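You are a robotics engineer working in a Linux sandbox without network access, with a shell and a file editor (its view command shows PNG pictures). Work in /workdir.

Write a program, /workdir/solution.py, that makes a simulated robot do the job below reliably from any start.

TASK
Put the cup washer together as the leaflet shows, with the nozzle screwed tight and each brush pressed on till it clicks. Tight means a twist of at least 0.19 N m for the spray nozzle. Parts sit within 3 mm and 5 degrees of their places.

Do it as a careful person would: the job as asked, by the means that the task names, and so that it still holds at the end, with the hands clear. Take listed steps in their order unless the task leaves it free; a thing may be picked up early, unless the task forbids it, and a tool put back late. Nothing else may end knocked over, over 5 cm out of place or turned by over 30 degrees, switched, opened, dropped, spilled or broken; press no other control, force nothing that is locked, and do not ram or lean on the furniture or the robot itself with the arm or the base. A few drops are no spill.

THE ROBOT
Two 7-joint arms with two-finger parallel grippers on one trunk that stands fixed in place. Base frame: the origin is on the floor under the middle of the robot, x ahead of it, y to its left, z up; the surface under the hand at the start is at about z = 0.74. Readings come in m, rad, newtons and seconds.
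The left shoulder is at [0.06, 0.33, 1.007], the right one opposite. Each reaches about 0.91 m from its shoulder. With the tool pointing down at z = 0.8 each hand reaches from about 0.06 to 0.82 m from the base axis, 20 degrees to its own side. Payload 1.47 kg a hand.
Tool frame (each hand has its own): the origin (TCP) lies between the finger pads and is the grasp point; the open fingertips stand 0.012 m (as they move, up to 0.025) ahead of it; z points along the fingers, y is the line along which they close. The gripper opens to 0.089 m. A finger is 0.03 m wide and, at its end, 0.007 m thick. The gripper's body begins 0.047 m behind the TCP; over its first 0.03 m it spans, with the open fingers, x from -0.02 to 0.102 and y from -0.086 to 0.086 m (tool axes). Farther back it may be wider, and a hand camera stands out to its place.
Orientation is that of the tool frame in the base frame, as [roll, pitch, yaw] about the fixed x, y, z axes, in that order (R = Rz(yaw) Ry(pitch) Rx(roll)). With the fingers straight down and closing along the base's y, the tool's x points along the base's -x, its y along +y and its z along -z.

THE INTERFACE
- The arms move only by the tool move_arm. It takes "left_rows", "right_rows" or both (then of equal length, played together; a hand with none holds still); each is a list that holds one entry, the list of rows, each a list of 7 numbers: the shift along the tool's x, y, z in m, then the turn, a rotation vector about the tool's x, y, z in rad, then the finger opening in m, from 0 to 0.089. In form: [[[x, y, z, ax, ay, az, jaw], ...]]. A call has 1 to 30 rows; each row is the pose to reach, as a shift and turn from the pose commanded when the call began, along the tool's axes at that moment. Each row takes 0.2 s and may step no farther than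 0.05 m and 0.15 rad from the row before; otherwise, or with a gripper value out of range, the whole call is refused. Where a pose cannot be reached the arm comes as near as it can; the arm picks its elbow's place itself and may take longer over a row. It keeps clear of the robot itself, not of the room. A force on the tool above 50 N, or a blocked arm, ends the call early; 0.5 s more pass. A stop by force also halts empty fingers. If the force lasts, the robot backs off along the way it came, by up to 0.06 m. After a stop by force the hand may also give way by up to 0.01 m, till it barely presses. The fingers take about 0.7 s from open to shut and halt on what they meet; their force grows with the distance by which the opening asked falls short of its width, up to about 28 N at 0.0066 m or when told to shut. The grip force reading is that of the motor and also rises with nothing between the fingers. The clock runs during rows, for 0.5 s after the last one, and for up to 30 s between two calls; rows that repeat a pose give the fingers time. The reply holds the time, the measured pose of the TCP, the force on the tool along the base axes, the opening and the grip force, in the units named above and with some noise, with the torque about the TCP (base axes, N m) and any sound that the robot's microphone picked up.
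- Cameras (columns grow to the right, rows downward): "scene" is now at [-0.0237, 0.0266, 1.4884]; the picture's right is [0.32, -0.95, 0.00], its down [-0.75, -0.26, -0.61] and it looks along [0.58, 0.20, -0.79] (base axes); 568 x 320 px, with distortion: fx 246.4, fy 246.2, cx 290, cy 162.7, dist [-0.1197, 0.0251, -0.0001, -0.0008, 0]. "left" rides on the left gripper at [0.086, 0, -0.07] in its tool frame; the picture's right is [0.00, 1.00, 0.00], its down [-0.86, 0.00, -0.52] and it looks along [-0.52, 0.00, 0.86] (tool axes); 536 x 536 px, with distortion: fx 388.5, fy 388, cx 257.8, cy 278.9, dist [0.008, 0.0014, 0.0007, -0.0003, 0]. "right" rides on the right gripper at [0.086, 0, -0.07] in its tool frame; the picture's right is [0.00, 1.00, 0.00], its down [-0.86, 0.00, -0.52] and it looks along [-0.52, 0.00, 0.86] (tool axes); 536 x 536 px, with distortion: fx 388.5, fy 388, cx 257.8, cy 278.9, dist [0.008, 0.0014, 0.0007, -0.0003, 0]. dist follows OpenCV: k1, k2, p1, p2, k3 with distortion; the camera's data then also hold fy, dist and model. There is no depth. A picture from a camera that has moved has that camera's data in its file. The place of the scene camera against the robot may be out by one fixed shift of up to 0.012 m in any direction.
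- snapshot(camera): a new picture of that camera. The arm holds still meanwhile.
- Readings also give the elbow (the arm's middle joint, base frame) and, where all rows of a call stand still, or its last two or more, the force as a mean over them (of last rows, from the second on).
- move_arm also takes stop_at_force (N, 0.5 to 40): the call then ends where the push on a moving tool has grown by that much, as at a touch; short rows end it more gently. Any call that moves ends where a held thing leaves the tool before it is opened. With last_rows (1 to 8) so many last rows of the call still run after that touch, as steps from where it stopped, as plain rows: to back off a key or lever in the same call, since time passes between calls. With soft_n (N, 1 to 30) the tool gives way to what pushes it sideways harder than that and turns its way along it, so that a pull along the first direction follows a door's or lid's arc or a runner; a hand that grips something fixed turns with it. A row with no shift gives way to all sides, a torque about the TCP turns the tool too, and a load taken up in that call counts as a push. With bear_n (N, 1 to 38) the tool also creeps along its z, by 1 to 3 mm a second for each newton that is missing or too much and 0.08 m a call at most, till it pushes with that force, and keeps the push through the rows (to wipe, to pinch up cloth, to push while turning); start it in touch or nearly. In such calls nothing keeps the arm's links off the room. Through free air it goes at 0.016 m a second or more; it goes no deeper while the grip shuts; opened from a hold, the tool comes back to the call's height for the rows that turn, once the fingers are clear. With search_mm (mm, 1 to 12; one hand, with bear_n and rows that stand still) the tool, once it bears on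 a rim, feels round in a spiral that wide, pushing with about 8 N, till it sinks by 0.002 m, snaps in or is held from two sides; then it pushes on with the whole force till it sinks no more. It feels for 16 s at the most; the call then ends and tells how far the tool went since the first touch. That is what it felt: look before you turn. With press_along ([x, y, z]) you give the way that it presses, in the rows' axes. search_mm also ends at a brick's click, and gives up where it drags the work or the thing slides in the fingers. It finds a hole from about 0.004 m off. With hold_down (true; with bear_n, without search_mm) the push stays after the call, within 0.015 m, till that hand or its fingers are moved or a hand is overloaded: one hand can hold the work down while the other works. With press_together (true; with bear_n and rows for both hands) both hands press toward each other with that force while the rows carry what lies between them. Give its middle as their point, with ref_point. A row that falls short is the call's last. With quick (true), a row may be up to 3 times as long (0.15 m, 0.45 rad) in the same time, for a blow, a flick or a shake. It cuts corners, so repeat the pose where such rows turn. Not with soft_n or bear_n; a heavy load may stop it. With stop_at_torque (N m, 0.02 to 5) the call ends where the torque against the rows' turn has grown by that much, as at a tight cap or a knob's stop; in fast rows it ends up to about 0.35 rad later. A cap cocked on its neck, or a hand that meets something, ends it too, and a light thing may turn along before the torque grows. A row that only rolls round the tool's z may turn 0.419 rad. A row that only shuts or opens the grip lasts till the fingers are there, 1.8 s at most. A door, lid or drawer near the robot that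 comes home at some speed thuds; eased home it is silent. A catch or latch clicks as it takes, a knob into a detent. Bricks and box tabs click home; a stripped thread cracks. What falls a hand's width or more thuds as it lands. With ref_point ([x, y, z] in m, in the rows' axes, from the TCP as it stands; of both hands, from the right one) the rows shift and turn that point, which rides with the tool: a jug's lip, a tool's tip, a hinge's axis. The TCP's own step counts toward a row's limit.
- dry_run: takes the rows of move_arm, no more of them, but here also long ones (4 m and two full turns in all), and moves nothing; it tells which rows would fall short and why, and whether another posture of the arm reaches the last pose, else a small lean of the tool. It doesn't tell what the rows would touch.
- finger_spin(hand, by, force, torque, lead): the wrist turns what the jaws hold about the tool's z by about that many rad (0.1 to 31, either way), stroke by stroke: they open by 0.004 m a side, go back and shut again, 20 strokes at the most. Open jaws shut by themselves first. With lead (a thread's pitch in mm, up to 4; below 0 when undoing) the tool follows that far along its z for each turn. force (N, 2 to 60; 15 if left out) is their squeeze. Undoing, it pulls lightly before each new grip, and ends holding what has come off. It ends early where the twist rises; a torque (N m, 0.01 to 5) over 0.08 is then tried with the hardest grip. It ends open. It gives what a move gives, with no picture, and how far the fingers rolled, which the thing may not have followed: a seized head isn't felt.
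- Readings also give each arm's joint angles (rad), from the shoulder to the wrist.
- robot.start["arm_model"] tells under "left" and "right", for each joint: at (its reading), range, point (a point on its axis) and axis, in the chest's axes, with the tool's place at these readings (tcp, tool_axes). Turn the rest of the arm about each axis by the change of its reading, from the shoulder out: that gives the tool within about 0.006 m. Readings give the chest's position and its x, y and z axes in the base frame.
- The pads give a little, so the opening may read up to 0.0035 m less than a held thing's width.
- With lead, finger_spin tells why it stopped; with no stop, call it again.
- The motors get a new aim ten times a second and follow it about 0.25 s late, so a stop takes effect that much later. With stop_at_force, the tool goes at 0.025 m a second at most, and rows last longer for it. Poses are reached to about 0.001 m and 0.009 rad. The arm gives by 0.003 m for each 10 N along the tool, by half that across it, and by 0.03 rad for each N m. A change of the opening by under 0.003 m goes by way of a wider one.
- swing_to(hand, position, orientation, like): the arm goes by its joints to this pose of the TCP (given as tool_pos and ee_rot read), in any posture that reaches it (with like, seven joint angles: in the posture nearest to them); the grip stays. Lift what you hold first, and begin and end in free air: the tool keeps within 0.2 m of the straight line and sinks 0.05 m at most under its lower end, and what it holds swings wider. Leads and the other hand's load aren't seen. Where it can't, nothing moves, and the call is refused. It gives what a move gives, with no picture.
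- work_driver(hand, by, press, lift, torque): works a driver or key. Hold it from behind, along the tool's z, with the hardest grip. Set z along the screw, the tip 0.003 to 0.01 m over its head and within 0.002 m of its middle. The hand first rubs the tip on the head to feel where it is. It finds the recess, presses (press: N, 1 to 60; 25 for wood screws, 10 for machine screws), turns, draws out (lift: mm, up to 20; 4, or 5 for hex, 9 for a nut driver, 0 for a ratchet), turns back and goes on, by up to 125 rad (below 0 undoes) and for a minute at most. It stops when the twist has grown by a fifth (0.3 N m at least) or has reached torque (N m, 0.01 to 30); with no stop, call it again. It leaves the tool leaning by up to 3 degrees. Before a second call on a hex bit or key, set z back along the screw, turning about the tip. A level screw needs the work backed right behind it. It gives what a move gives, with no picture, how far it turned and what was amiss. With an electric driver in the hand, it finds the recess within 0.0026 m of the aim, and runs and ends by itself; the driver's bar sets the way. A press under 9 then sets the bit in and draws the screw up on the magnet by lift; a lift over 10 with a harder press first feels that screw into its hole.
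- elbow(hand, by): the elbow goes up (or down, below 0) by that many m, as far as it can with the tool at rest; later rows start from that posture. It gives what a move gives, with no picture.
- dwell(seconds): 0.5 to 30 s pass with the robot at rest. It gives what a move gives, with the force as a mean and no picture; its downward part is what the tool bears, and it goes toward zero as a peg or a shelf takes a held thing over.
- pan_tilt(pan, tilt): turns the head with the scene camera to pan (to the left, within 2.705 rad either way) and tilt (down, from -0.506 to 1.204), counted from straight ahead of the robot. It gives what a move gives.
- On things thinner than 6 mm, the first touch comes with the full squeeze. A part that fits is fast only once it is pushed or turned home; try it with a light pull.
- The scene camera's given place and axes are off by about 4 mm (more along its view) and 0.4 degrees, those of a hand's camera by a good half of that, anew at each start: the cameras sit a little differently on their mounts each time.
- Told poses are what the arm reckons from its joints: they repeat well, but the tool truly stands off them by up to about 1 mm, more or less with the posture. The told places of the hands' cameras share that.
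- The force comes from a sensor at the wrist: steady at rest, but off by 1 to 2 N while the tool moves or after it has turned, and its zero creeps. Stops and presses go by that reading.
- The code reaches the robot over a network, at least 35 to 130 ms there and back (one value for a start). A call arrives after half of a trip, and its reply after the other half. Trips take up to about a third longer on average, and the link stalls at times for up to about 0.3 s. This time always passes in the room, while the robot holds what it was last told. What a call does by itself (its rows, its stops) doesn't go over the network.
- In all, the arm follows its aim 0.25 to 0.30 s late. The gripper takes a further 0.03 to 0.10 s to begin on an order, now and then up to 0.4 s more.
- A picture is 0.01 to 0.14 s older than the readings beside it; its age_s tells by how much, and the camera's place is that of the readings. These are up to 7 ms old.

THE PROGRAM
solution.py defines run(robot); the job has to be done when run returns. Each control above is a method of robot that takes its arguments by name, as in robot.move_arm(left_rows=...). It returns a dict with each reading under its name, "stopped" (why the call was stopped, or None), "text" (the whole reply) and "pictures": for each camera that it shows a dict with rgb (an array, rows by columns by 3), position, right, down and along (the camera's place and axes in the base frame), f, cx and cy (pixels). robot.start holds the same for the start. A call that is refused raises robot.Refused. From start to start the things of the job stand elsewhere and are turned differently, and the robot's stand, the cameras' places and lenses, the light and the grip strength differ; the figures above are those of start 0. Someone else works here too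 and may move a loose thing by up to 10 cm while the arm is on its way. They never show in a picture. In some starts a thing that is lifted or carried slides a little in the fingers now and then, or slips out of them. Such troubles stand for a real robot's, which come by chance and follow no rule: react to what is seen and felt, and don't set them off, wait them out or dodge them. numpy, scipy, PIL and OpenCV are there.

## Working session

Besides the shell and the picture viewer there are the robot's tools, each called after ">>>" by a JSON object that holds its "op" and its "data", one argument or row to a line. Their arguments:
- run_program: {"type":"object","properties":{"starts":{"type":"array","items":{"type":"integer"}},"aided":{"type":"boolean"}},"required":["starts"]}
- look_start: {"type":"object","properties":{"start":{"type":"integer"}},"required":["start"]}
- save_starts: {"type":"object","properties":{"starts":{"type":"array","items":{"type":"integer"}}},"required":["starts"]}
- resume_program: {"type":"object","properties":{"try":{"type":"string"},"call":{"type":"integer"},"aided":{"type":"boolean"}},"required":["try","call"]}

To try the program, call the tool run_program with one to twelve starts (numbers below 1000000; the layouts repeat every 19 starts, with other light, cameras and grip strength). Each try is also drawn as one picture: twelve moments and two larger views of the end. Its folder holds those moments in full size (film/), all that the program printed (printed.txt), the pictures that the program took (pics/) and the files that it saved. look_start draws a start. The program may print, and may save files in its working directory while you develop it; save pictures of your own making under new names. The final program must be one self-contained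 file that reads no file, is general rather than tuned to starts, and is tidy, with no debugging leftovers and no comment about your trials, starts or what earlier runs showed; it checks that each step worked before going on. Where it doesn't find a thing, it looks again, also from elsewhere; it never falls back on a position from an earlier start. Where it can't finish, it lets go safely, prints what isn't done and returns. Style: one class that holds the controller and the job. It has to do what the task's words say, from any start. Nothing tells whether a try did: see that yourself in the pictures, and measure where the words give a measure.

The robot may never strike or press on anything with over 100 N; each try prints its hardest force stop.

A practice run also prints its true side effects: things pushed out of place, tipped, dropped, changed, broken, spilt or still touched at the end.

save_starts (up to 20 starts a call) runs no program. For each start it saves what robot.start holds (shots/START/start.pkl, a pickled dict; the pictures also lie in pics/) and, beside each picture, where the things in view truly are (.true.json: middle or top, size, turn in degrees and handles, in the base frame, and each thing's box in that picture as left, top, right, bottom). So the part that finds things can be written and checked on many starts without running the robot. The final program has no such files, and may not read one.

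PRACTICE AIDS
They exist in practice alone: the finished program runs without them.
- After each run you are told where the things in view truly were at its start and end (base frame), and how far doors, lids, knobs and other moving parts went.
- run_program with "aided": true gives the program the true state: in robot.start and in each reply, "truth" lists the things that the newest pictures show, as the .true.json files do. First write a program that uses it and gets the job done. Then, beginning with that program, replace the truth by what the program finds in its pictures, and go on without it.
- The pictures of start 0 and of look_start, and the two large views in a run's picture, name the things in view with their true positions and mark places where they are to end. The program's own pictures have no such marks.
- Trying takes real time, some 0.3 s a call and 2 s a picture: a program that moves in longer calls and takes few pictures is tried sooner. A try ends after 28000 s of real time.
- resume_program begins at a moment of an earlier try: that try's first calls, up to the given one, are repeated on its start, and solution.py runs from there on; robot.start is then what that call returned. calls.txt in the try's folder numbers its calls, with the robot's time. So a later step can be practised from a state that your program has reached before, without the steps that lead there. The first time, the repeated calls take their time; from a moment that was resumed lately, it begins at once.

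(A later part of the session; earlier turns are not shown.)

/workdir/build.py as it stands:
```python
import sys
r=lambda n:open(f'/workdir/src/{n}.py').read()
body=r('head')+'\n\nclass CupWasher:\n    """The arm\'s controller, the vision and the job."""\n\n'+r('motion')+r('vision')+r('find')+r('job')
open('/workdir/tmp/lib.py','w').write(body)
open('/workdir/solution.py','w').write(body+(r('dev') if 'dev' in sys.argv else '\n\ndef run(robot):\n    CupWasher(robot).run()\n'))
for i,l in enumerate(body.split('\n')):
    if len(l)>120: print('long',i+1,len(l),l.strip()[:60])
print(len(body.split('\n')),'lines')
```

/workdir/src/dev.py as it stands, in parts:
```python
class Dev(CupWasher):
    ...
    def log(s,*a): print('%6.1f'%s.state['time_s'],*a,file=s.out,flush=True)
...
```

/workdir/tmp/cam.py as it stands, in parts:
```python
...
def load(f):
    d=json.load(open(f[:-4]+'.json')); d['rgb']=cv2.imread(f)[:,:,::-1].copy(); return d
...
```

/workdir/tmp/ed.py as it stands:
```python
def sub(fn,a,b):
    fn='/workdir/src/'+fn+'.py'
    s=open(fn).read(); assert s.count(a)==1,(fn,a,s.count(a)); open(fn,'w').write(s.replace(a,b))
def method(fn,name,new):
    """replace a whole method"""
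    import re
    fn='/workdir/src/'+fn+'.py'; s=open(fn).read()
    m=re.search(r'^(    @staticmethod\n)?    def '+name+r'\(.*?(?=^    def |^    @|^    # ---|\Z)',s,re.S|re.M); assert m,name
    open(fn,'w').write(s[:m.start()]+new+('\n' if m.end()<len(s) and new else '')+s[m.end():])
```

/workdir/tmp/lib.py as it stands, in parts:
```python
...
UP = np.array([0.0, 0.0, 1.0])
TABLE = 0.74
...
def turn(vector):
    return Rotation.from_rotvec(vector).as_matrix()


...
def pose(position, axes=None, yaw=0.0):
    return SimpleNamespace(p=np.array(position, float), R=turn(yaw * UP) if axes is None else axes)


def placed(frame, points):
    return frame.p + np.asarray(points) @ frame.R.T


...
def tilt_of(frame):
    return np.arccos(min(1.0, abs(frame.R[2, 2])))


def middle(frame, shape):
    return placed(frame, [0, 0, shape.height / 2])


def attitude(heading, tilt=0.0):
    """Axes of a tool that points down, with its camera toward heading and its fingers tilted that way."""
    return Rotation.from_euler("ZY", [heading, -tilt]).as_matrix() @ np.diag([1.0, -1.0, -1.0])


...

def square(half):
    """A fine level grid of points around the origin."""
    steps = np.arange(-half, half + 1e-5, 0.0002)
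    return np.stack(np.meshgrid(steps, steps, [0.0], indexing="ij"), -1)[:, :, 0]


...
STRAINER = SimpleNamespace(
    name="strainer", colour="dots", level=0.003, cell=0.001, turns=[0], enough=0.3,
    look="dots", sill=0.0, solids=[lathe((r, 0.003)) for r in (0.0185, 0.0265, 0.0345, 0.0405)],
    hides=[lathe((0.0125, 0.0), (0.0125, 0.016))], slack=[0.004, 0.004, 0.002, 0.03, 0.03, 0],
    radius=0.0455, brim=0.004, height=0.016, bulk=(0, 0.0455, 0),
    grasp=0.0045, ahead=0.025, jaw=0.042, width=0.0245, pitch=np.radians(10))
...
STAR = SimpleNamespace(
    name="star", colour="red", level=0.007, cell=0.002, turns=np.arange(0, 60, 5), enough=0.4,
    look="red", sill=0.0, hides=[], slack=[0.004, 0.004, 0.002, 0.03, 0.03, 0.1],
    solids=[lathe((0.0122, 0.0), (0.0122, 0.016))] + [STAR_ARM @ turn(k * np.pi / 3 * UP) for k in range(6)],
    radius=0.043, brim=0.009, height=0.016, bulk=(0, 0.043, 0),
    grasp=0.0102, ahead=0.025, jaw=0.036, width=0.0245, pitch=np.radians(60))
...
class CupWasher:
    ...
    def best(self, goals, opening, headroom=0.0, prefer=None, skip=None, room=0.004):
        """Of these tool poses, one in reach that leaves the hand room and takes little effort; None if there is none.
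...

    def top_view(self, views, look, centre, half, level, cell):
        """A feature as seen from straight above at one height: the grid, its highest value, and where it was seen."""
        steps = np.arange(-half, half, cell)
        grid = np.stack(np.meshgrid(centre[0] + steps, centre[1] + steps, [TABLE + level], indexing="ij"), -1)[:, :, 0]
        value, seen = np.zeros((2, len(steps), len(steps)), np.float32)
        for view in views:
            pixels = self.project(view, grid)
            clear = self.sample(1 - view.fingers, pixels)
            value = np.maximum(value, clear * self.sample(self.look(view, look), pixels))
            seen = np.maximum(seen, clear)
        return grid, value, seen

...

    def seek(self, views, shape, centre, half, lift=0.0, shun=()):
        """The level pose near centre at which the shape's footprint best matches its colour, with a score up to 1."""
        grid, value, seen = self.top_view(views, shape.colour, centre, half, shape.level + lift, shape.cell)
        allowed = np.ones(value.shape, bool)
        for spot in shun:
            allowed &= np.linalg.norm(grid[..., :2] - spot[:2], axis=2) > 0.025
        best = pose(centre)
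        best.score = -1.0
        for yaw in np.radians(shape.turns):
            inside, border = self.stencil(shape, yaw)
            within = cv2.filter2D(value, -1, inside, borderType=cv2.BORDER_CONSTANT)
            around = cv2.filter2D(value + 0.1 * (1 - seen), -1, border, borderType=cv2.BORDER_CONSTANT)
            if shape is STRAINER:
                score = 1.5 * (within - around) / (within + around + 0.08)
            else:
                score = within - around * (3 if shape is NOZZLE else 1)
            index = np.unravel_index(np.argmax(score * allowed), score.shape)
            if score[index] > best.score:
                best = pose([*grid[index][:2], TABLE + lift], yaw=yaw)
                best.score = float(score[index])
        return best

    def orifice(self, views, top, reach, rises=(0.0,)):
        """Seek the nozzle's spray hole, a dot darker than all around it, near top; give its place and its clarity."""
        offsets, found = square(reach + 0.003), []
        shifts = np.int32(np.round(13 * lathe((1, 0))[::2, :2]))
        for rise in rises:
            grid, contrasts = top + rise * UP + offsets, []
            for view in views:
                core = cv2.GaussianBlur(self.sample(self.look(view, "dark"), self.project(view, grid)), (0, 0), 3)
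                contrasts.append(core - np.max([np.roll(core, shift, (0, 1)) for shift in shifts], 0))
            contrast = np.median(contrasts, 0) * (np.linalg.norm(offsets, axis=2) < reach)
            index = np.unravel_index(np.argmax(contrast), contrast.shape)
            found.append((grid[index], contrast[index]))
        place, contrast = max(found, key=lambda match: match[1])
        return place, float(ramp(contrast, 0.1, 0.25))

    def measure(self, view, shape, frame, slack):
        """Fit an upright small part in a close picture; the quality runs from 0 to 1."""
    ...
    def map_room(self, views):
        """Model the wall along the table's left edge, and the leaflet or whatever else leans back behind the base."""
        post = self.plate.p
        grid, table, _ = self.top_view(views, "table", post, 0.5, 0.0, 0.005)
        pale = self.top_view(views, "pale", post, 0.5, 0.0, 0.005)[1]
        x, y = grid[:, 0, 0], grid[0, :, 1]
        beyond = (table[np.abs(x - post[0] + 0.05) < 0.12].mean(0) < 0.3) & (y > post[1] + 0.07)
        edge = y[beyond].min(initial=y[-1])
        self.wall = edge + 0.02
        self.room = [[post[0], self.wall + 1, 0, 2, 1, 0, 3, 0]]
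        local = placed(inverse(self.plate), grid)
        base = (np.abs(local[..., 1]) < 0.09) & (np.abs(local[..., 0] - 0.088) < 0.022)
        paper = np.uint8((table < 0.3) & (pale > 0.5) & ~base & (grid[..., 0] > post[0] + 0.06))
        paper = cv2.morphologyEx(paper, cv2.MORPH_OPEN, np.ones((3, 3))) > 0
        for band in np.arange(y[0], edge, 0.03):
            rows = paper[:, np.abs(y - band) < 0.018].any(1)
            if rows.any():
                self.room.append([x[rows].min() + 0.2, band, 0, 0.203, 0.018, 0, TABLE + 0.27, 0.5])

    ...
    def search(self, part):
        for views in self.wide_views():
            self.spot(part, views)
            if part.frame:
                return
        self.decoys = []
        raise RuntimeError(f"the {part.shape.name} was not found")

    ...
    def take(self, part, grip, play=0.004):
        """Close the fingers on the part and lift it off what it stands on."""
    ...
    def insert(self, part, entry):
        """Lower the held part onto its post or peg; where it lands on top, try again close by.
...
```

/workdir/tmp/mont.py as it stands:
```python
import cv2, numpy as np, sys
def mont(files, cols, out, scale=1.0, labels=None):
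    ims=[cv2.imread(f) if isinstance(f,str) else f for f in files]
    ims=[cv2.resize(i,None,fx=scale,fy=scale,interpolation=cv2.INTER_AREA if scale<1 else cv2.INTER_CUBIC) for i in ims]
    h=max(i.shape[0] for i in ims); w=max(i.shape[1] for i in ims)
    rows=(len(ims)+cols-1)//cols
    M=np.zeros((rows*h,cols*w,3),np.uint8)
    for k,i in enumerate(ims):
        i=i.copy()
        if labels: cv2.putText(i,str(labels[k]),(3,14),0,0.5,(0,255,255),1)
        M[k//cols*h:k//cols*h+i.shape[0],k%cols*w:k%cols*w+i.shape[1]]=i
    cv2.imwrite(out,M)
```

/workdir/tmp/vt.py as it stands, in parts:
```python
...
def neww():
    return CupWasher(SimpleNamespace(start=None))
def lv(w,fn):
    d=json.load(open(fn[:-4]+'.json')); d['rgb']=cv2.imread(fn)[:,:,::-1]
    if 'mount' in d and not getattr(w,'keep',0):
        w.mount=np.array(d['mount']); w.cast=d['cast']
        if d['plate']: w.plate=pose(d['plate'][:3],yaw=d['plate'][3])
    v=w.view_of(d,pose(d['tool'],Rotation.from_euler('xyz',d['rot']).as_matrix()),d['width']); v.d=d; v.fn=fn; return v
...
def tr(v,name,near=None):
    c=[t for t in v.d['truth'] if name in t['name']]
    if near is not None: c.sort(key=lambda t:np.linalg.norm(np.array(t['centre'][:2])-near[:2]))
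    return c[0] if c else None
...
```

>>> {"op": "run_program", "data": {
  "starts": [0,2,3,4,7,9,11,15,16,18],
  "aided": true
}}

```text
start 0: the program ran to its end; ended at 593 s after 344 calls; force stops 0; side effects: none; picture: runs/022_start0/film.png
truly, at the start (base frame, m): round strainer middle [0.466, 0.49, 0.748], turned -27.0 degrees; rinser star middle [0.43, 0.28, 0.748], turned -62.0 degrees; spray nozzle middle [0.404, 0.024, 0.751], turned -69.0 degrees; short brush middle [0.385, 0.128, 0.818], turned 81.0 degrees; tall brush middle [0.559, 0.101, 0.836], turned 81.0 degrees; short brush middle [0.472, 0.115, 0.818], turned 81.0 degrees; brush rest middle [0.472, 0.115, 0.755], turned -99.0 degrees; red line plug middle [0.6, -0.133, 0.748], turned -18.0 degrees; blue line plug middle [0.654, -0.133, 0.748], turned -18.0 degrees; yellow line plug middle [0.708, -0.133, 0.748], turned -18.0 degrees
truly, at the end (base frame, m): round strainer middle [0.504, 0.466, 0.764], turned -33.0 degrees; rinser star middle [0.43, 0.28, 0.748], turned -62.0 degrees; spray nozzle middle [0.404, 0.024, 0.751], turned -69.0 degrees; short brush middle [0.385, 0.128, 0.818], turned 81.0 degrees; tall brush middle [0.559, 0.101, 0.836], turned 81.0 degrees; short brush middle [0.472, 0.115, 0.818], turned 81.0 degrees; brush rest middle [0.472, 0.115, 0.755], turned -99.0 degrees; cup washer leaflet middle [0.814, 0.305, 0.873], turned -107.0 degrees
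DROP strainer 0.056 0.855
Setback: the strainer slipped out of the fingers.
Setback: the fingers met something beside the strainer.
Setback: the fingers met something beside the strainer.
Setback: the fingers met something beside the strainer.
Setback: the fingers met something beside the strainer.
Setback: the fingers met something beside the strainer.
Setback: the fingers met something beside the strainer.
Setback: the fingers met something beside the strainer.
Setback: the fingers met something beside the strainer.
Setback: the fingers met something beside the strainer.
Gave up: too many setbacks. Not done: put the strainer on; put the star on; screw the nozzle tight; press the tall brush on; press the inner short brush on; press the outer short brush on.
elbow 0.206 J5 0.38 t 593 pics 115 swings 25 star pecks 0 []

start 2: the program ran to its end; ended at 171 s after 117 calls; force stops 0; side effects: none; picture: runs/022_start2/film.png
truly, at the start (base frame, m): round strainer middle [0.401, 0.47, 0.748], turned 135.0 degrees; rinser star middle [0.385, 0.245, 0.748], turned 115.0 degrees; spray nozzle middle [0.526, -0.019, 0.751], turned 153.0 degrees; short brush middle [0.436, 0.124, 0.818], turned 78.0 degrees; tall brush middle [0.608, 0.086, 0.836], turned 78.0 degrees; short brush middle [0.522, 0.105, 0.818], turned 78.0 degrees; brush rest middle [0.522, 0.105, 0.755], turned -102.0 degrees; red line plug middle [0.6, -0.133, 0.748], turned -18.0 degrees
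truly, at the end (base frame, m): round strainer middle [0.575, 0.404, 0.768], turned 124.0 degrees; rinser star middle [0.575, 0.404, 0.784], turned 92.0 degrees; spray nozzle middle [0.526, -0.019, 0.751], turned 153.0 degrees; short brush middle [0.436, 0.124, 0.818], turned 78.0 degrees; tall brush middle [0.608, 0.086, 0.836], turned 78.0 degrees; short brush middle [0.522, 0.105, 0.818], turned 78.0 degrees; brush rest middle [0.522, 0.105, 0.755], turned -102.0 degrees
DROP strainer 0.098 0.836
Setback: the strainer slipped out of the fingers.
Setback: the star slipped out of the fingers.
The cup washer is put together.
elbow 0.253 J5 0.08 t 171 pics 31 swings 3 star pecks 3 []

start 3: the program ran to its end; ended at 909 s after 468 calls; force stops 0; side effects: none; picture: runs/022_start3/film.png
truly, at the start (base frame, m): round strainer middle [0.535, 0.443, 0.748], turned 99.0 degrees; rinser star middle [0.516, 0.294, 0.748], turned -66.0 degrees; spray nozzle middle [0.439, 0.46, 0.751], turned 133.0 degrees; short brush middle [0.583, 0.025, 0.818], turned 69.0 degrees; tall brush middle [0.747, -0.039, 0.836], turned 69.0 degrees; short brush middle [0.665, -0.007, 0.818], turned 69.0 degrees; brush rest middle [0.665, -0.007, 0.755], turned -111.0 degrees; red line plug middle [0.7, -0.183, 0.748], turned -18.0 degrees
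truly, at the end (base frame, m): round strainer middle [0.593, 0.377, 0.766], turned 108.0 degrees; rinser star middle [0.516, 0.294, 0.748], turned -66.0 degrees; spray nozzle middle [0.439, 0.46, 0.751], turned 133.0 degrees; short brush middle [0.583, 0.025, 0.818], turned 69.0 degrees; tall brush middle [0.747, -0.039, 0.836], turned 69.0 degrees; short brush middle [0.665, -0.007, 0.818], turned 69.0 degrees; cup washer leaflet middle [0.919, 0.295, 0.873], turned -90.0 degrees
DROP strainer 0.046 0.861
Setback: the strainer slipped out of the fingers.
Setback: the strainer could not be pinned down.
Setback: the strainer could not be pinned down.
Setback: the strainer could not be pinned down.
Setback: the strainer could not be pinned down.
Setback: the strainer could not be pinned down.
Setback: the strainer could not be pinned down.
Setback: the strainer could not be pinned down.
Setback: the strainer could not be pinned down.
Setback: the strainer could not be pinned down.
Gave up: too many setbacks. Not done: put the strainer on; put the star on; screw the nozzle tight; press the tall brush on; press the inner short brush on; press the outer short brush on.
elbow 0.176 J5 0.34 t 909 pics 177 swings 26 star pecks 0 []

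start 4: the program ran to its end; ended at 571 s after 293 calls; force stops 0; side effects: none; picture: runs/022_start4/film.png
truly, at the start (base frame, m): round strainer middle [0.519, 0.304, 0.748], turned -73.0 degrees; rinser star middle [0.494, 0.147, 0.748], turned 5.0 degrees; spray nozzle middle [0.578, 0.116, 0.751], turned 20.0 degrees; short brush middle [0.477, -0.063, 0.818], turned 101.0 degrees; tall brush middle [0.649, -0.029, 0.836], turned 101.0 degrees; short brush middle [0.563, -0.046, 0.818], turned 101.0 degrees; brush rest middle [0.563, -0.046, 0.755], turned -79.0 degrees
truly, at the end (base frame, m): round strainer middle [0.602, 0.365, 0.749], turned 34.0 degrees; rinser star middle [0.494, 0.147, 0.748], turned 5.0 degrees; spray nozzle middle [0.578, 0.116, 0.751], turned 20.0 degrees; short brush middle [0.477, -0.063, 0.818], turned 101.0 degrees; tall brush middle [0.649, -0.029, 0.836], turned 101.0 degrees; short brush middle [0.563, -0.046, 0.818], turned 101.0 degrees; cup washer leaflet middle [0.86, 0.211, 0.873], turned -94.0 degrees; brush rest middle [0.563, -0.046, 0.755], turned -79.0 degrees
DROP strainer 0.016 0.869
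Setback: the strainer slipped out of the fingers.
Setback: the strainer was not found.
Setback: the strainer was not found.
Setback: the strainer was not found.
Setback: the strainer was not found.
Setback: the strainer was not found.
Setback: the strainer was not found.
Setback: the strainer was not found.
Setback: the strainer was not found.
Setback: the strainer was not found.
Gave up: too many setbacks. Not done: put the strainer on; put the star on; screw the nozzle tight; press the tall brush on; press the inner short brush on; press the outer short brush on.
elbow 0.156 J5 0.39 t 571 pics 123 swings 24 star pecks 0 []

start 7: the program ran to its end; ended at 1458 s after 760 calls; force stops 0; side effects: none; picture: runs/022_start7/film.png
truly, at the start (base frame, m): round strainer middle [0.459, 0.38, 0.748], turned 106.0 degrees; rinser star middle [0.501, 0.201, 0.748], turned 3.0 degrees; spray nozzle middle [0.408, 0.23, 0.751], turned 123.0 degrees; short brush middle [0.531, -0.01, 0.818], turned 110.0 degrees; tall brush middle [0.697, 0.049, 0.836], turned 110.0 degrees; short brush middle [0.614, 0.02, 0.818], turned 110.0 degrees; brush rest middle [0.614, 0.02, 0.755], turned -70.0 degrees; red line plug middle [0.65, -0.183, 0.748], turned -18.0 degrees
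truly, at the end (base frame, m): round strainer middle [0.532, 0.367, 0.764], turned 95.0 degrees; rinser star middle [0.501, 0.201, 0.748], turned 3.0 degrees; spray nozzle middle [0.408, 0.23, 0.751], turned 123.0 degrees; short brush middle [0.531, -0.01, 0.818], turned 110.0 degrees; tall brush middle [0.697, 0.049, 0.836], turned 110.0 degrees; short brush middle [0.614, 0.02, 0.818], turned 110.0 degrees; brush rest middle [0.614, 0.02, 0.755], turned -70.0 degrees
DROP strainer 0.063 0.856
Setback: the strainer slipped out of the fingers.
Setback: the strainer was not found.
Setback: the strainer could not be pinned down.
Setback: the strainer could not be pinned down.
Setback: the strainer could not be pinned down.
Setback: the strainer could not be pinned down.
Setback: the strainer could not be pinned down.
Setback: the strainer could not be pinned down.
Setback: the strainer could not be pinned down.
Setback: the strainer could not be pinned down.
Gave up: too many setbacks. Not done: put the strainer on; put the star on; screw the nozzle tight; press the tall brush on; press the inner short brush on; press the outer short brush on.
elbow 0.199 J5 0.26 t 1458 pics 266 swings 52 star pecks 0 []

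start 9: the program ran to its end; ended at 641 s after 342 calls; force stops 0; side effects: none; picture: runs/022_start9/film.png
truly, at the start (base frame, m): round strainer middle [0.423, 0.431, 0.748], turned 143.0 degrees; rinser star middle [0.433, 0.288, 0.748], turned -82.0 degrees; spray nozzle middle [0.351, 0.112, 0.751], turned 167.0 degrees; short brush middle [0.428, 0.028, 0.818], turned 65.0 degrees; tall brush middle [0.588, -0.046, 0.836], turned 65.0 degrees; short brush middle [0.508, -0.009, 0.818], turned 65.0 degrees; brush rest middle [0.508, -0.009, 0.755], turned -115.0 degrees; red line plug middle [0.6, -0.183, 0.748], turned -18.0 degrees; blue line plug middle [0.654, -0.183, 0.748], turned -18.0 degrees; yellow line plug middle [0.708, -0.183, 0.748], turned -18.0 degrees
truly, at the end (base frame, m): round strainer middle [0.483, 0.382, 0.749], turned -15.0 degrees; rinser star middle [0.433, 0.288, 0.748], turned -82.0 degrees; spray nozzle middle [0.351, 0.112, 0.751], turned 167.0 degrees; short brush middle [0.428, 0.028, 0.818], turned 65.0 degrees; tall brush middle [0.588, -0.046, 0.836], turned 65.0 degrees; short brush middle [0.508, -0.009, 0.818], turned 65.0 degrees; cup washer leaflet middle [0.773, 0.28, 0.873], turned -94.0 degrees
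DROP strainer 0.017 0.870
Setback: the strainer slipped out of the fingers.
Setback: the strainer was not found.
Setback: the strainer was not found.
Setback: the strainer was not found.
Setback: the strainer was not found.
Setback: the strainer was not found.
Setback: the strainer was not found.
Setback: the strainer was not found.
Setback: the strainer was not found.
Setback: the strainer was not found.
Gave up: too many setbacks. Not done: put the strainer on; put the star on; screw the nozzle tight; press the tall brush on; press the inner short brush on; press the outer short brush on.
elbow 0.147 J5 0.31 t 641 pics 134 swings 30 star pecks 0 []

start 11: the program ran to its end; ended at 1559 s after 786 calls; force stops 0; side effects: none; picture: runs/022_start11/film.png
truly, at the start (base frame, m): round strainer middle [0.515, 0.404, 0.748], turned -22.0 degrees; rinser star middle [0.485, 0.267, 0.748], turned 67.0 degrees; spray nozzle middle [0.657, 0.065, 0.751], turned 24.0 degrees; short brush middle [0.568, -0.032, 0.818], turned 95.0 degrees; tall brush middle [0.743, -0.016, 0.836], turned 95.0 degrees; short brush middle [0.655, -0.024, 0.818], turned 95.0 degrees; brush rest middle [0.655, -0.024, 0.755], turned -85.0 degrees
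truly, at the end (base frame, m): round strainer middle [0.586, 0.381, 0.764], turned -7.0 degrees; rinser star middle [0.485, 0.267, 0.748], turned 67.0 degrees; spray nozzle middle [0.657, 0.065, 0.751], turned 24.0 degrees; short brush middle [0.568, -0.032, 0.818], turned 95.0 degrees; tall brush middle [0.743, -0.016, 0.836], turned 95.0 degrees; short brush middle [0.655, -0.024, 0.818], turned 95.0 degrees; cup washer leaflet middle [0.902, 0.28, 0.873], turned -92.0 degrees
DROP strainer 0.034 0.865
Setback: the strainer slipped out of the fingers.
Setback: the strainer could not be pinned down.
Setback: the strainer could not be pinned down.
Setback: the strainer could not be pinned down.
Setback: the strainer could not be pinned down.
Setback: the strainer could not be pinned down.
Setback: the strainer could not be pinned down.
Setback: the strainer could not be pinned down.
Setback: the strainer could not be pinned down.
Setback: the strainer could not be pinned down.
Gave up: too many setbacks. Not done: put the strainer on; put the star on; screw the nozzle tight; press the tall brush on; press the inner short brush on; press the outer short brush on.
elbow 0.203 J5 0.33 t 1559 pics 282 swings 29 star pecks 0 []

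start 15: the program ran to its end; ended at 265 s after 189 calls; force stops 0; side effects: none; picture: runs/022_start15/film.png
truly, at the start (base frame, m): round strainer middle [0.462, 0.385, 0.748], turned 111.0 degrees; rinser star middle [0.5, 0.209, 0.748], turned 30.0 degrees; spray nozzle middle [0.398, 0.156, 0.751], turned -165.0 degrees; short brush middle [0.475, 0.015, 0.818], turned 63.0 degrees; tall brush middle [0.632, -0.066, 0.836], turned 63.0 degrees; short brush middle [0.553, -0.026, 0.818], turned 63.0 degrees; red line plug middle [0.65, -0.233, 0.748], turned -18.0 degrees
truly, at the end (base frame, m): round strainer middle [0.625, 0.303, 0.768], turned 107.0 degrees; rinser star middle [0.502, 0.261, 0.748], turned -171.0 degrees; spray nozzle middle [0.398, 0.156, 0.751], turned -165.0 degrees; short brush middle [0.475, 0.015, 0.818], turned 63.0 degrees; tall brush middle [0.632, -0.066, 0.836], turned 63.0 degrees; short brush middle [0.553, -0.026, 0.818], turned 63.0 degrees; brush rest middle [0.553, -0.026, 0.755], turned -117.0 degrees; cup washer leaflet middle [0.878, 0.187, 0.873], turned -97.0 degrees
DROP strainer 0.082 0.852
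Setback: the strainer slipped out of the fingers.
DROP star 0.050 0.869
Setback: the star slipped out of the fingers.
Setback: the fingers did not close properly on the star.
Setback: the fingers did not close properly on the star.
Setback: the fingers did not close properly on the star.
Setback: the fingers did not close properly on the star.
Setback: the fingers did not close properly on the star.
Setback: the fingers did not close properly on the star.
Setback: the fingers did not close properly on the star.
Setback: the fingers did not close properly on the star.
Setback: the fingers did not close properly on the star.
Gave up: too many setbacks. Not done: put the star on; screw the nozzle tight; press the tall brush on; press the inner short brush on; press the outer short brush on.
elbow 0.165 J5 0.32 t 265 pics 47 swings 6 star pecks 0 []

start 16: the program ran to its end; ended at 1900 s after 1097 calls; force stops 0; side effects: none; picture: runs/022_start16/film.png
truly, at the start (base frame, m): round strainer middle [0.531, 0.532, 0.748], turned 2.0 degrees; rinser star middle [0.506, 0.331, 0.748], turned 76.0 degrees; spray nozzle middle [0.451, 0.492, 0.751], turned 88.0 degrees; short brush middle [0.579, 0.056, 0.818], turned 102.0 degrees; tall brush middle [0.751, 0.094, 0.836], turned 102.0 degrees; short brush middle [0.665, 0.075, 0.818], turned 102.0 degrees
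truly, at the end (base frame, m): round strainer middle [0.585, 0.503, 0.757], turned 6.0 degrees; rinser star middle [0.506, 0.331, 0.748], turned 76.0 degrees; spray nozzle middle [0.451, 0.492, 0.751], turned 88.0 degrees; short brush middle [0.579, 0.056, 0.818], turned 102.0 degrees; tall brush middle [0.751, 0.094, 0.836], turned 102.0 degrees; short brush middle [0.665, 0.075, 0.818], turned 102.0 degrees; cup washer leaflet middle [0.877, 0.392, 0.873], turned -96.0 degrees
DROP strainer 0.096 0.835
Setback: the strainer slipped out of the fingers.
Setback: the strainer could not be pinned down.
Setback: the strainer could not be pinned down.
Setback: the strainer could not be pinned down.
Setback: the strainer could not be pinned down.
Setback: the strainer could not be pinned down.
Setback: the strainer could not be pinned down.
Setback: the strainer could not be pinned down.
Setback: the strainer could not be pinned down.
Setback: the strainer could not be pinned down.
Gave up: too many setbacks. Not done: put the strainer on; put the star on; screw the nozzle tight; press the tall brush on; press the inner short brush on; press the outer short brush on.
elbow 0.224 J5 0.27 t 1900 pics 370 swings 76 star pecks 0 []

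start 18: the program ran to its end; ended at 696 s after 550 calls; force stops 0; side effects: none; picture: runs/022_start18/film.png
truly, at the start (base frame, m): round strainer middle [0.379, 0.456, 0.748], turned -76.0 degrees; rinser star middle [0.344, 0.285, 0.748], turned 131.0 degrees; spray nozzle middle [0.334, 0.164, 0.751], turned 151.0 degrees; short brush middle [0.375, 0.048, 0.818], turned 64.0 degrees; tall brush middle [0.533, -0.03, 0.836], turned 64.0 degrees; short brush middle [0.454, 0.009, 0.818], turned 64.0 degrees; brush rest middle [0.454, 0.009, 0.755], turned -116.0 degrees; red line plug middle [0.55, -0.183, 0.748], turned -18.0 degrees; blue line plug middle [0.604, -0.183, 0.748], turned -18.0 degrees; yellow line plug middle [0.658, -0.183, 0.748], turned -18.0 degrees; white line plug middle [0.712, -0.183, 0.748], turned -18.0 degrees
truly, at the end (base frame, m): round strainer middle [0.526, 0.353, 0.768], turned -67.0 degrees; rinser star middle [0.439, 0.343, 0.764], turned 100.0 degrees; spray nozzle middle [0.334, 0.164, 0.751], turned 151.0 degrees; short brush middle [0.375, 0.048, 0.818], turned 64.0 degrees; tall brush middle [0.533, -0.03, 0.836], turned 64.0 degrees; short brush middle [0.454, 0.009, 0.818], turned 64.0 degrees; cup washer leaflet middle [0.766, 0.275, 0.873], turned -79.0 degrees; brush rest middle [0.454, 0.009, 0.755], turned -116.0 degrees
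DROP strainer 0.093 0.837
Setback: the strainer slipped out of the fingers.
DROP star 0.044 0.870
Setback: the star slipped out of the fingers.
Setback: the star could not be pinned down.
Setback: the star could not be pinned down.
Setback: the star could not be pinned down.
Setback: the star could not be pinned down.
Setback: the star could not be pinned down.
Setback: the star could not be pinned down.
Setback: the star could not be pinned down.
Setback: the star could not be pinned down.
Setback: the star could not be pinned down.
Gave up: too many setbacks. Not done: put the star on; screw the nozzle tight; press the tall brush on; press the inner short brush on; press the outer short brush on.
elbow 0.143 J5 0.44 t 696 pics 206 swings 10 star pecks 0 []
```

```bash
cd /workdir/tmp && cat > t37.py <<'E'
from vt import *
import re
ims=[];lab=[]
for s,name in [(0,'strainer'),(3,'strainer'),(4,'strainer'),(7,'strainer'),(9,'strainer'),(11,'strainer'),(15,'star'),(16,'strainer'),(18,'star')]:
    r=f'/workdir/runs/022_start{s}'; L=open(r+'/log.txt').read().split('DROP')[-1]
    m=re.search(r'pic (\d+) (\w+)',L); f='%s/d%03d_%s.png'%(r,int(m[1]),m[2]); d=json.load(open(f[:-3]+'json'))
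    t=[t for t in d['truth'] if name in t['name']]; print(s,t, np.round(d['plate'][:2],3))
    ims.append(cv2.imread(f)); lab.append(f'{s} {t and t[0]["tilt"]}')
mont(ims,3,'a.png',0.8,lab)
E
python t37.py; grep -h -B1 "left the tool" ../runs/01[3489]*/log.txt ../runs/02[01]*/log.txt | cut -c1-150 | head -5
```

```text
0 [{'name': 'round strainer', 'centre': [0.506, 0.464, 0.764], 'size': [0.091, 0.091, 0.016], 'yaw': -33.0, 'tilt': 23, 'foot_top_z': [0.735, 0.793]}] [0.57 0.4 ]
3 [{'name': 'round strainer', 'centre': [0.593, 0.377, 0.766], 'size': [0.091, 0.091, 0.016], 'yaw': 108.0, 'tilt': 24, 'foot_top_z': [0.733, 0.799]}] [0.68 0.35]
4 [{'name': 'round strainer', 'centre': [0.602, 0.365, 0.749], 'size': [0.091, 0.091, 0.016], 'yaw': 34.0, 'tilt': 173, 'foot_top_z': [0.734, 0.765]}] [0.68 0.3 ]
7 [{'name': 'round strainer', 'centre': [0.532, 0.367, 0.764], 'size': [0.091, 0.091, 0.016], 'yaw': 95.0, 'tilt': 22, 'foot_top_z': [0.736, 0.792]}] [0.62 0.35]
9 [{'name': 'round strainer', 'centre': [0.483, 0.382, 0.749], 'size': [0.091, 0.091, 0.016], 'yaw': -15.0, 'tilt': 176, 'foot_top_z': [0.737, 0.76]}] [0.57 0.35]
11 [{'name': 'round strainer', 'centre': [0.586, 0.381, 0.764], 'size': [0.091, 0.091, 0.016], 'yaw': -7.0, 'tilt': 22, 'foot_top_z': [0.736, 0.792]}] [0.67 0.35]
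15 [{'name': 'rinser star', 'centre': [0.502, 0.261, 0.748], 'size': [0.086, 0.078, 0.016], 'yaw': -171.0, 'tilt': 180, 'foot_top_z': [0.74, 0.756]}] [0.62 0.3 ]
16 [{'name': 'round strainer', 'centre': [0.585, 0.503, 0.757], 'size': [0.091, 0.091, 0.016], 'yaw': 6.0, 'tilt': 12, 'foot_top_z': [0.739, 0.776]}] [0.68 0.45]
18 [{'name': 'rinser star', 'centre': [0.439, 0.343, 0.764], 'size': [0.086, 0.078, 0.016], 'yaw': 100.0, 'tilt': 26, 'foot_top_z': [0.74, 0.788]}] [0.53 0.35]
 125.2    travel [0.576 0.404 0.849] top 0.943 hd 95
 127.4   ! move_arm ['stopped in row 7 (left hand): the held thing left the tool; the commanded pose is now the measured one'] [0.5327 0.0393 0.9183] 
--
 118.2    grip hd -7 tilt 10 gap 0.029
 124.8   ! move_arm ['stopped in row 7 (left hand): the held thing left the tool; the commanded pose is now the measured one'] [ 0.6446 -0.1205  0.801
```

View /workdir/tmp/a.png

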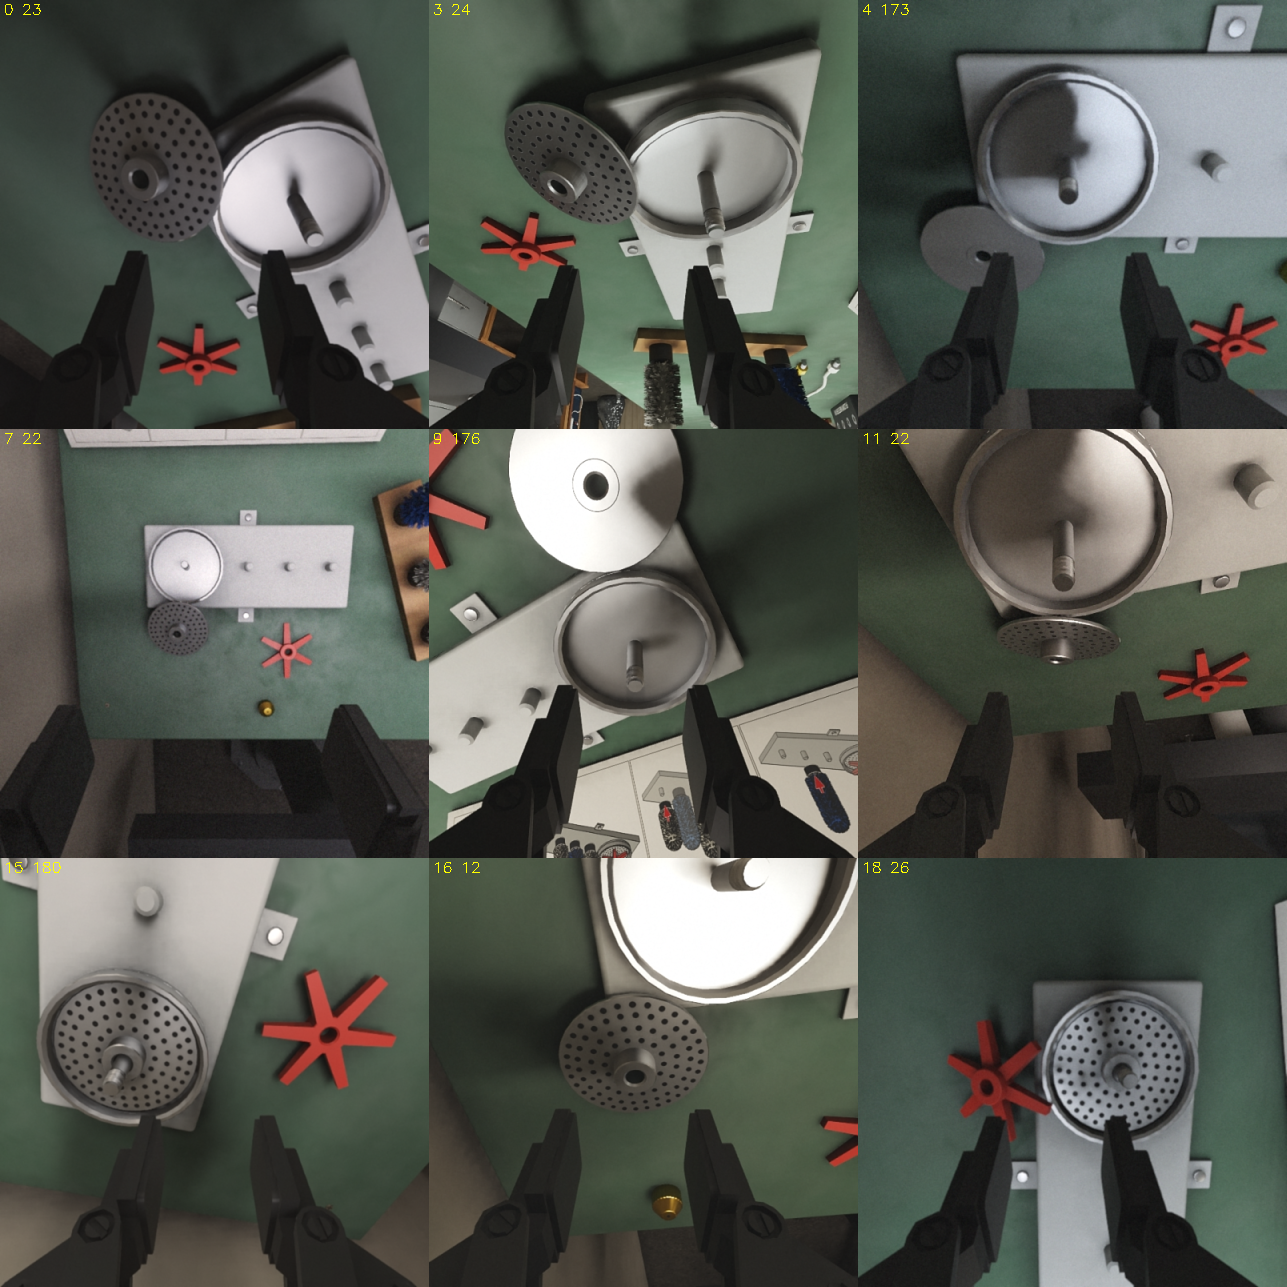

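```bash
cd /workdir && cat > tmp/t38.py <<'E'
import glob,re,numpy as np,collections
cnt=collections.Counter()
for r in sorted(glob.glob('runs/0[12]*')):
    try: L=open(r+'/log.txt').read().split('\n')
    except: continue
    plate=None;take=None;drop=False
    for i,l in enumerate(L):
        m=re.match(r'\s*([\d.]+) plate \[([^\]]+)\]',l)
        if m: plate=np.array(m[2].split(),float)
        m=re.match(r'\s*([\d.]+) take (\w+)',l)
        if m: take=(float(m[1]),m[2]); took=None; cnt[m[2]]+=1; drop=False
        m=re.match(r'\s*([\d.]+) +took',l)
        if m: took=float(m[1])
        if 'DROP' in l: drop=True
        if 'left the tool' in l and not drop and take:
            m=re.search(r"\] \[([^\]]+)\] w ([\d.]+)",l); p=np.array(m[1].split(),float); t=float(l.split()[0])
            if float(m[2])<0.015: print(r[5:].ljust(12),take[1].ljust(9),'since lift end %5.1f'%(t-took if took else 0),'dist %.3f z %.3f'%(np.linalg.norm((p-plate)[:2]),p[2]))
print(cnt)
E
python tmp/t38.py
```

```text
014_start2   nozzle    since lift end   2.2 dist 0.367 z 0.918
014_start5   nozzle    since lift end   0.0 dist 0.429 z 0.801
014_start6   nozzle    since lift end   3.1 dist 0.107 z 0.837
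014_start6   nozzle    since lift end   4.6 dist 0.008 z 0.862
016_start15  nozzle    since lift end   2.3 dist 0.192 z 0.798
016_start15  nozzle    since lift end   2.7 dist 0.155 z 0.799
016_start8   strainer  since lift end   0.0 dist 0.189 z 0.801
016_start8   nozzle    since lift end   4.0 dist 0.158 z 0.802
017_start1   star      since lift end  55.2 dist 0.144 z 0.877
017_start1   star      since lift end  91.7 dist 0.104 z 0.808
017_start12  star      since lift end  86.0 dist 0.212 z 0.808
018_start12  strainer  since lift end   3.1 dist 0.043 z 0.863
018_start6   strainer  since lift end   0.0 dist 0.215 z 0.801
019_start1   nozzle    since lift end   3.0 dist 0.119 z 0.811
019_start1   nozzle    since lift end   0.0 dist 0.151 z 0.800
019_start5   nozzle    since lift end   4.0 dist 0.160 z 0.805
019_start8   star      since lift end   2.8 dist 0.089 z 0.851
019_start8   nozzle    since lift end   4.5 dist 0.158 z 0.799
019_start8   nozzle    since lift end   0.0 dist 0.155 z 0.794
020_start14  nozzle    since lift end   2.7 dist 0.176 z 0.821
020_start5   strainer  since lift end   0.0 dist 0.247 z 0.801
020_start5   nozzle    since lift end   2.8 dist 0.369 z 0.948
021_start14  strainer  since lift end   3.1 dist 0.053 z 0.861
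021_start14  nozzle    since lift end   0.0 dist 0.193 z 0.800
022_start2   star      since lift end   3.0 dist 0.099 z 0.838
Counter({'nozzle': 121, 'star': 85, 'strainer': 81, 'short': 37, 'tall': 19})
```

```bash
cd /workdir && python - <<'E'
import sys; sys.path.insert(0,'tmp')
from ed import *
sub('find','''    def top_view(self, views, look, centre, half, level, cell):
        """A feature as seen from straight above at one height: the grid, its highest value, and where it was seen."""
        steps = np.arange(-half, half, cell)
        grid = np.stack(np.meshgrid(centre[0] + steps, centre[1] + steps, [TABLE + level], indexing="ij"), -1)[:, :, 0]
        value, seen = np.zeros((2, len(steps), len(steps)), np.float32)
''','''    def top_view(self, views, look, plane, half, cell):
        """A feature as seen square on to a plane: the grid, the feature's highest value, and where it was seen."""
        grid = placed(plane, square(half, cell))
        value, seen = np.zeros((2, *grid.shape[:2]), np.float32)
''')
sub('head','''def square(half):
    """A fine level grid of points around the origin."""
    steps = np.arange(-half, half + 1e-5, 0.0002)''','''def square(half, cell):
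    """A level grid of points around the origin."""
    steps = np.arange(-half, half + 1e-5, cell)''')
sub('find','square(reach + 0.003)','square(reach + 0.003, 0.0002)')
sub('find','''    def seek(self, views, shape, centre, half, lift=0.0, shun=()):
        """The level pose near centre at which the shape's footprint best matches its colour, with a score up to 1."""
        grid, value, seen = self.top_view(views, shape.colour, centre, half, shape.level + lift, shape.cell)
''','''    def seek(self, views, shape, centre, half, lift=0.0, shun=(), lean=(0, 0, 0)):
        """The pose near centre at which the shape's footprint best matches its colour, with a score up to 1."""
        axes = turn(lean)
        plane = pose([*centre[:2], TABLE + lift] + shape.level * axes[:, 2], axes)
        grid, value, seen = self.top_view(views, shape.colour, plane, half, shape.cell)
''')
sub('find','''                best = pose([*grid[index][:2], TABLE + lift], yaw=yaw)
                best.score = float(score[index])
        return best
''','''                best = pose(grid[index] - shape.level * axes[:, 2], axes @ turn(yaw * UP))
                best.score = float(score[index])
        return best

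    def leaning(self, view, shape, near):
        """Seek a flat part that may lean on something, with its lowest edge on the table or on the base."""
        def attempt(half, floor, tilt, heading):
            return self.seek([view], shape, near, half, floor + shape.radius * np.sin(tilt), self.decoys,
                             tilt * attitude(heading)[:, 0])

        leans = [(0, 0), *np.radians(list(product((12, 23, 34), range(0, 360, 30))))]
        for half, floors in ((0.14, [0.0]), (0.08, [0.0, 0.02])):
            found = max((attempt(half, floor, *lean) for floor in floors for lean in leans), key=lambda f: f.score)
            near = found.p
        return found
''')
sub('job','''        grid, table, _ = self.top_view(views, "table", post, 0.5, 0.0, 0.005)
        pale = self.top_view(views, "pale", post, 0.5, 0.0, 0.005)[1]''','''        grid, table, _ = self.top_view(views, "table", pose(post), 0.5, 0.005)
        pale = self.top_view(views, "pale", pose(post), 0.5, 0.005)[1]''')
E
python build.py dev; cd tmp; cat > t39.py <<'E'
from vt import *
import re,time
from multiprocessing import Pool
jobs=[]
for s,name in [(0,'strainer'),(3,'strainer'),(7,'strainer'),(11,'strainer'),(16,'strainer'),(18,'star'),(15,'star'),(4,'strainer')]:
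    r=f'/workdir/runs/022_start{s}'; L=open(r+'/log.txt').read().split('DROP')[-1]
    P=re.findall(r'pic (\d+) (\w+)',L)
    for k,n in P[:6 if s not in (15,4) else 3]: jobs.append((s,name,'%s/d%03d_%s.png'%(r,int(k),n)))
def one(j):
    s,name,f=j; w=neww(); v=lv(w,f); t=tr(v,name); sh=STRAINER if name=='strainer' else STAR
    if not t: return f'{s} {f[-26:]} unseen'
    c=np.array(t['centre']); t0=time.time(); g=w.leaning(v,sh,c+[0.05,-0.03,0]); dt=time.time()-t0
    m=w.measure(v,sh,g,np.array(sh.slack)*[1,1,3,4,4,1]); D=lambda f:'%s T%.0f'%(np.round((middle(f,sh)-c)*1000).astype(int),np.degrees(tilt_of(f)))
    return f'{s} {f[-26:]} d%.2f true {t["tilt"]} seek {D(g)} s%.2f fit {D(m)} q%.2f %.1fs'%(np.linalg.norm(v.place-c),g.score,m.quality,dt)
for r in Pool(2).map(one,jobs): print(r)
E
OMP_NUM_THREADS=1 python t39.py
```

```text
1329 lines
0 /d014_strainer_inspect.png d0.19 true 23 seek [-1  1  2] T23 s0.67 fit [-1  0  0] T22 q0.96 2.4s
0 d015_strainer_overview.png d0.46 true 23 seek [ 77 -75  26] T34 s0.43 fit [ 82 -74  25] T39 q0.30 2.1s
0 d016_strainer_overview.png d0.59 true 23 seek [ -49 -164   17] T12 s0.22 fit [ -48 -165   16] T11 q0.12 2.0s
0 /d017_strainer_look_at.png d0.38 true 23 seek [ 74 -75  18] T23 s0.29 fit [ 75 -74  16] T22 q0.25 2.0s
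0 /d018_strainer_look_at.png d0.41 true 23 seek [ 60 -54  -7] T12 s0.34 fit [ 59 -54  -8] T12 q0.24 2.2s
0 /d019_strainer_look_at.png d0.64 true 23 seek [ -10 -231   50] T23 s0.23 fit [ -13 -231   48] T35 q0.76 2.1s
3 /d013_strainer_inspect.png d0.19 true 24 seek [ 0 -3 -3] T23 s0.39 fit [ 1 -1  0] T24 q0.80 1.9s
3 d014_strainer_overview.png d0.46 true 24 seek [ 86 -30  26] T34 s0.45 fit [ 86 -30  30] T37 q0.27 2.4s
3 d015_strainer_overview.png d0.57 true 24 seek [  2 -97   7] T12 s0.24 fit [  4 -94  12] T14 q0.11 2.2s
3 /d016_strainer_inspect.png d0.18 true 24 seek [2 1 7] T23 s0.54 fit [ 0 -1  0] T24 q0.86 2.4s
3 /d017_strainer_inspect.png d0.24 true 24 seek [ 81 -42  35] T34 s0.48 fit [ 79 -45  36] T43 q0.54 2.3s
3 d018_strainer_overview.png d0.46 true 24 seek [ 85 -31  28] T34 s0.45 fit [ 86 -29  32] T37 q0.26 2.3s
7 d013_strainer_overview.png d0.46 true 22 seek [ 95 -18  30] T34 s0.44 fit [ 95 -17  33] T37 q0.24 2.3s
7 d014_strainer_overview.png d0.56 true 22 seek [ 13 -90   6] T12 s0.26 fit [ 17 -86  10] T6 q0.16 2.4s
7 /d015_strainer_inspect.png d0.18 true 22 seek [2 2 7] T23 s0.53 fit [-1  1  1] T22 q0.82 2.4s
7 d016_strainer_overview.png d0.46 true 22 seek [ 95 -18  30] T34 s0.42 fit [ 95 -17  34] T37 q0.23 1.9s
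7 d017_strainer_overview.png d0.56 true 22 seek [ 16 -88   5] T12 s0.24 fit [ 20 -84   9] T6 q0.17 2.3s
7 /d018_strainer_look_at.png d0.35 true 22 seek [-1  1  1] T23 s0.58 fit [-1  2  0] T22 q0.45 2.0s
11 /d014_strainer_inspect.png d0.22 true 22 seek [100 -31  21] T34 s0.37 fit [ 99 -31  15] T47 q0.38 2.3s
11 d015_strainer_overview.png d0.46 true 22 seek [ 89 -36  30] T34 s0.51 fit [ 89 -35  36] T34 q0.34 1.9s
11 d016_strainer_overview.png d0.57 true 22 seek [ -35 -130   28] T23 s0.22 fit [ -34 -129   29] T22 q0.13 2.1s
11 /d017_strainer_inspect.png d0.18 true 22 seek [-1  0  2] T23 s0.71 fit [-2  0  0] T22 q0.95 2.5s
11 d018_strainer_overview.png d0.46 true 22 seek [ 92 -34  29] T34 s0.50 fit [ 91 -34  35] T36 q0.36 2.1s
11 d019_strainer_overview.png d0.57 true 22 seek [ -54 -171   14] T34 s0.21 fit [ -54 -172   13] T33 q0.12 1.8s
16 /d015_strainer_inspect.png d0.19 true 12 seek [0 0 1] T12 s0.86 fit [-1  0  1] T12 q0.95 2.6s
16 /d016_strainer_inspect.png d0.19 true 12 seek [ 0 -1  1] T12 s0.91 fit [0 0 1] T12 q0.97 2.4s
16 /d017_strainer_inspect.png d0.15 true 12 seek [-1 -1  1] T12 s0.80 fit [-1  0  1] T12 q0.89 1.6s
16 d018_strainer_overview.png d0.47 true 12 seek [0 0 0] T12 s0.77 fit [ 0  0 -1] T12 q0.37 1.7s
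16 d019_strainer_overview.png d0.59 true 12 seek [ -21 -169   33] T12 s0.21 fit [ -20 -168   33] T13 q0.11 1.6s
16 /d020_strainer_inspect.png d0.18 true 12 seek [-1 -1  1] T12 s0.91 fit [-1  0  1] T12 q0.96 2.3s
18 rt18/d027_star_inspect.png d0.22 true 26 seek [3 1 1] T23 s0.89 fit [1 0 1] T26 q0.98 5.3s
18 rt18/d028_star_inspect.png d0.20 true 26 seek [2 1 3] T23 s0.91 fit [0 0 0] T26 q0.95 4.4s
18 rt18/d029_star_inspect.png d0.16 true 26 seek [ 4 -1  3] T23 s0.85 fit [0 0 0] T26 q0.94 5.0s
18 rt18/d030_star_inspect.png d0.19 true 26 seek [2 1 3] T23 s0.91 fit [ 0  0 -1] T26 q0.92 5.2s
18 rt18/d031_star_inspect.png d0.15 true 26 seek [4 1 4] T23 s0.85 fit [0 0 0] T26 q0.93 5.4s
18 rt18/d032_star_inspect.png d0.19 true 26 seek [2 1 3] T23 s0.90 fit [ 0  0 -1] T26 q0.91 4.2s
15 rt15/d028_star_inspect.png d0.22 true 180 seek [-4  2  0] T0 s0.97 fit [ 0 -1  9] T0 q0.89 4.9s
15 rt15/d029_star_inspect.png d0.20 true 180 seek [0 2 0] T0 s0.97 fit [ 1 -1 10] T1 q0.94 5.4s
15 rt15/d030_star_inspect.png d0.16 true 180 seek [-2  4  0] T0 s0.95 fit [ 0 -1 10] T0 q0.83 5.3s
4 /d014_strainer_inspect.png d0.25 true 173 seek [ 89 -64  40] T34 s0.54 fit [ 91 -64  42] T38 q0.60 2.3s
4 d015_strainer_overview.png d0.48 true 173 seek [ 76 -68  44] T34 s0.40 fit [ 76 -67  47] T37 q0.19 1.6s
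4 d016_strainer_overview.png d0.60 true 173 seek [ 188 -164    8] T23 s0.27 fit [ 191 -164   12] T18 q0.34 2.2s
```

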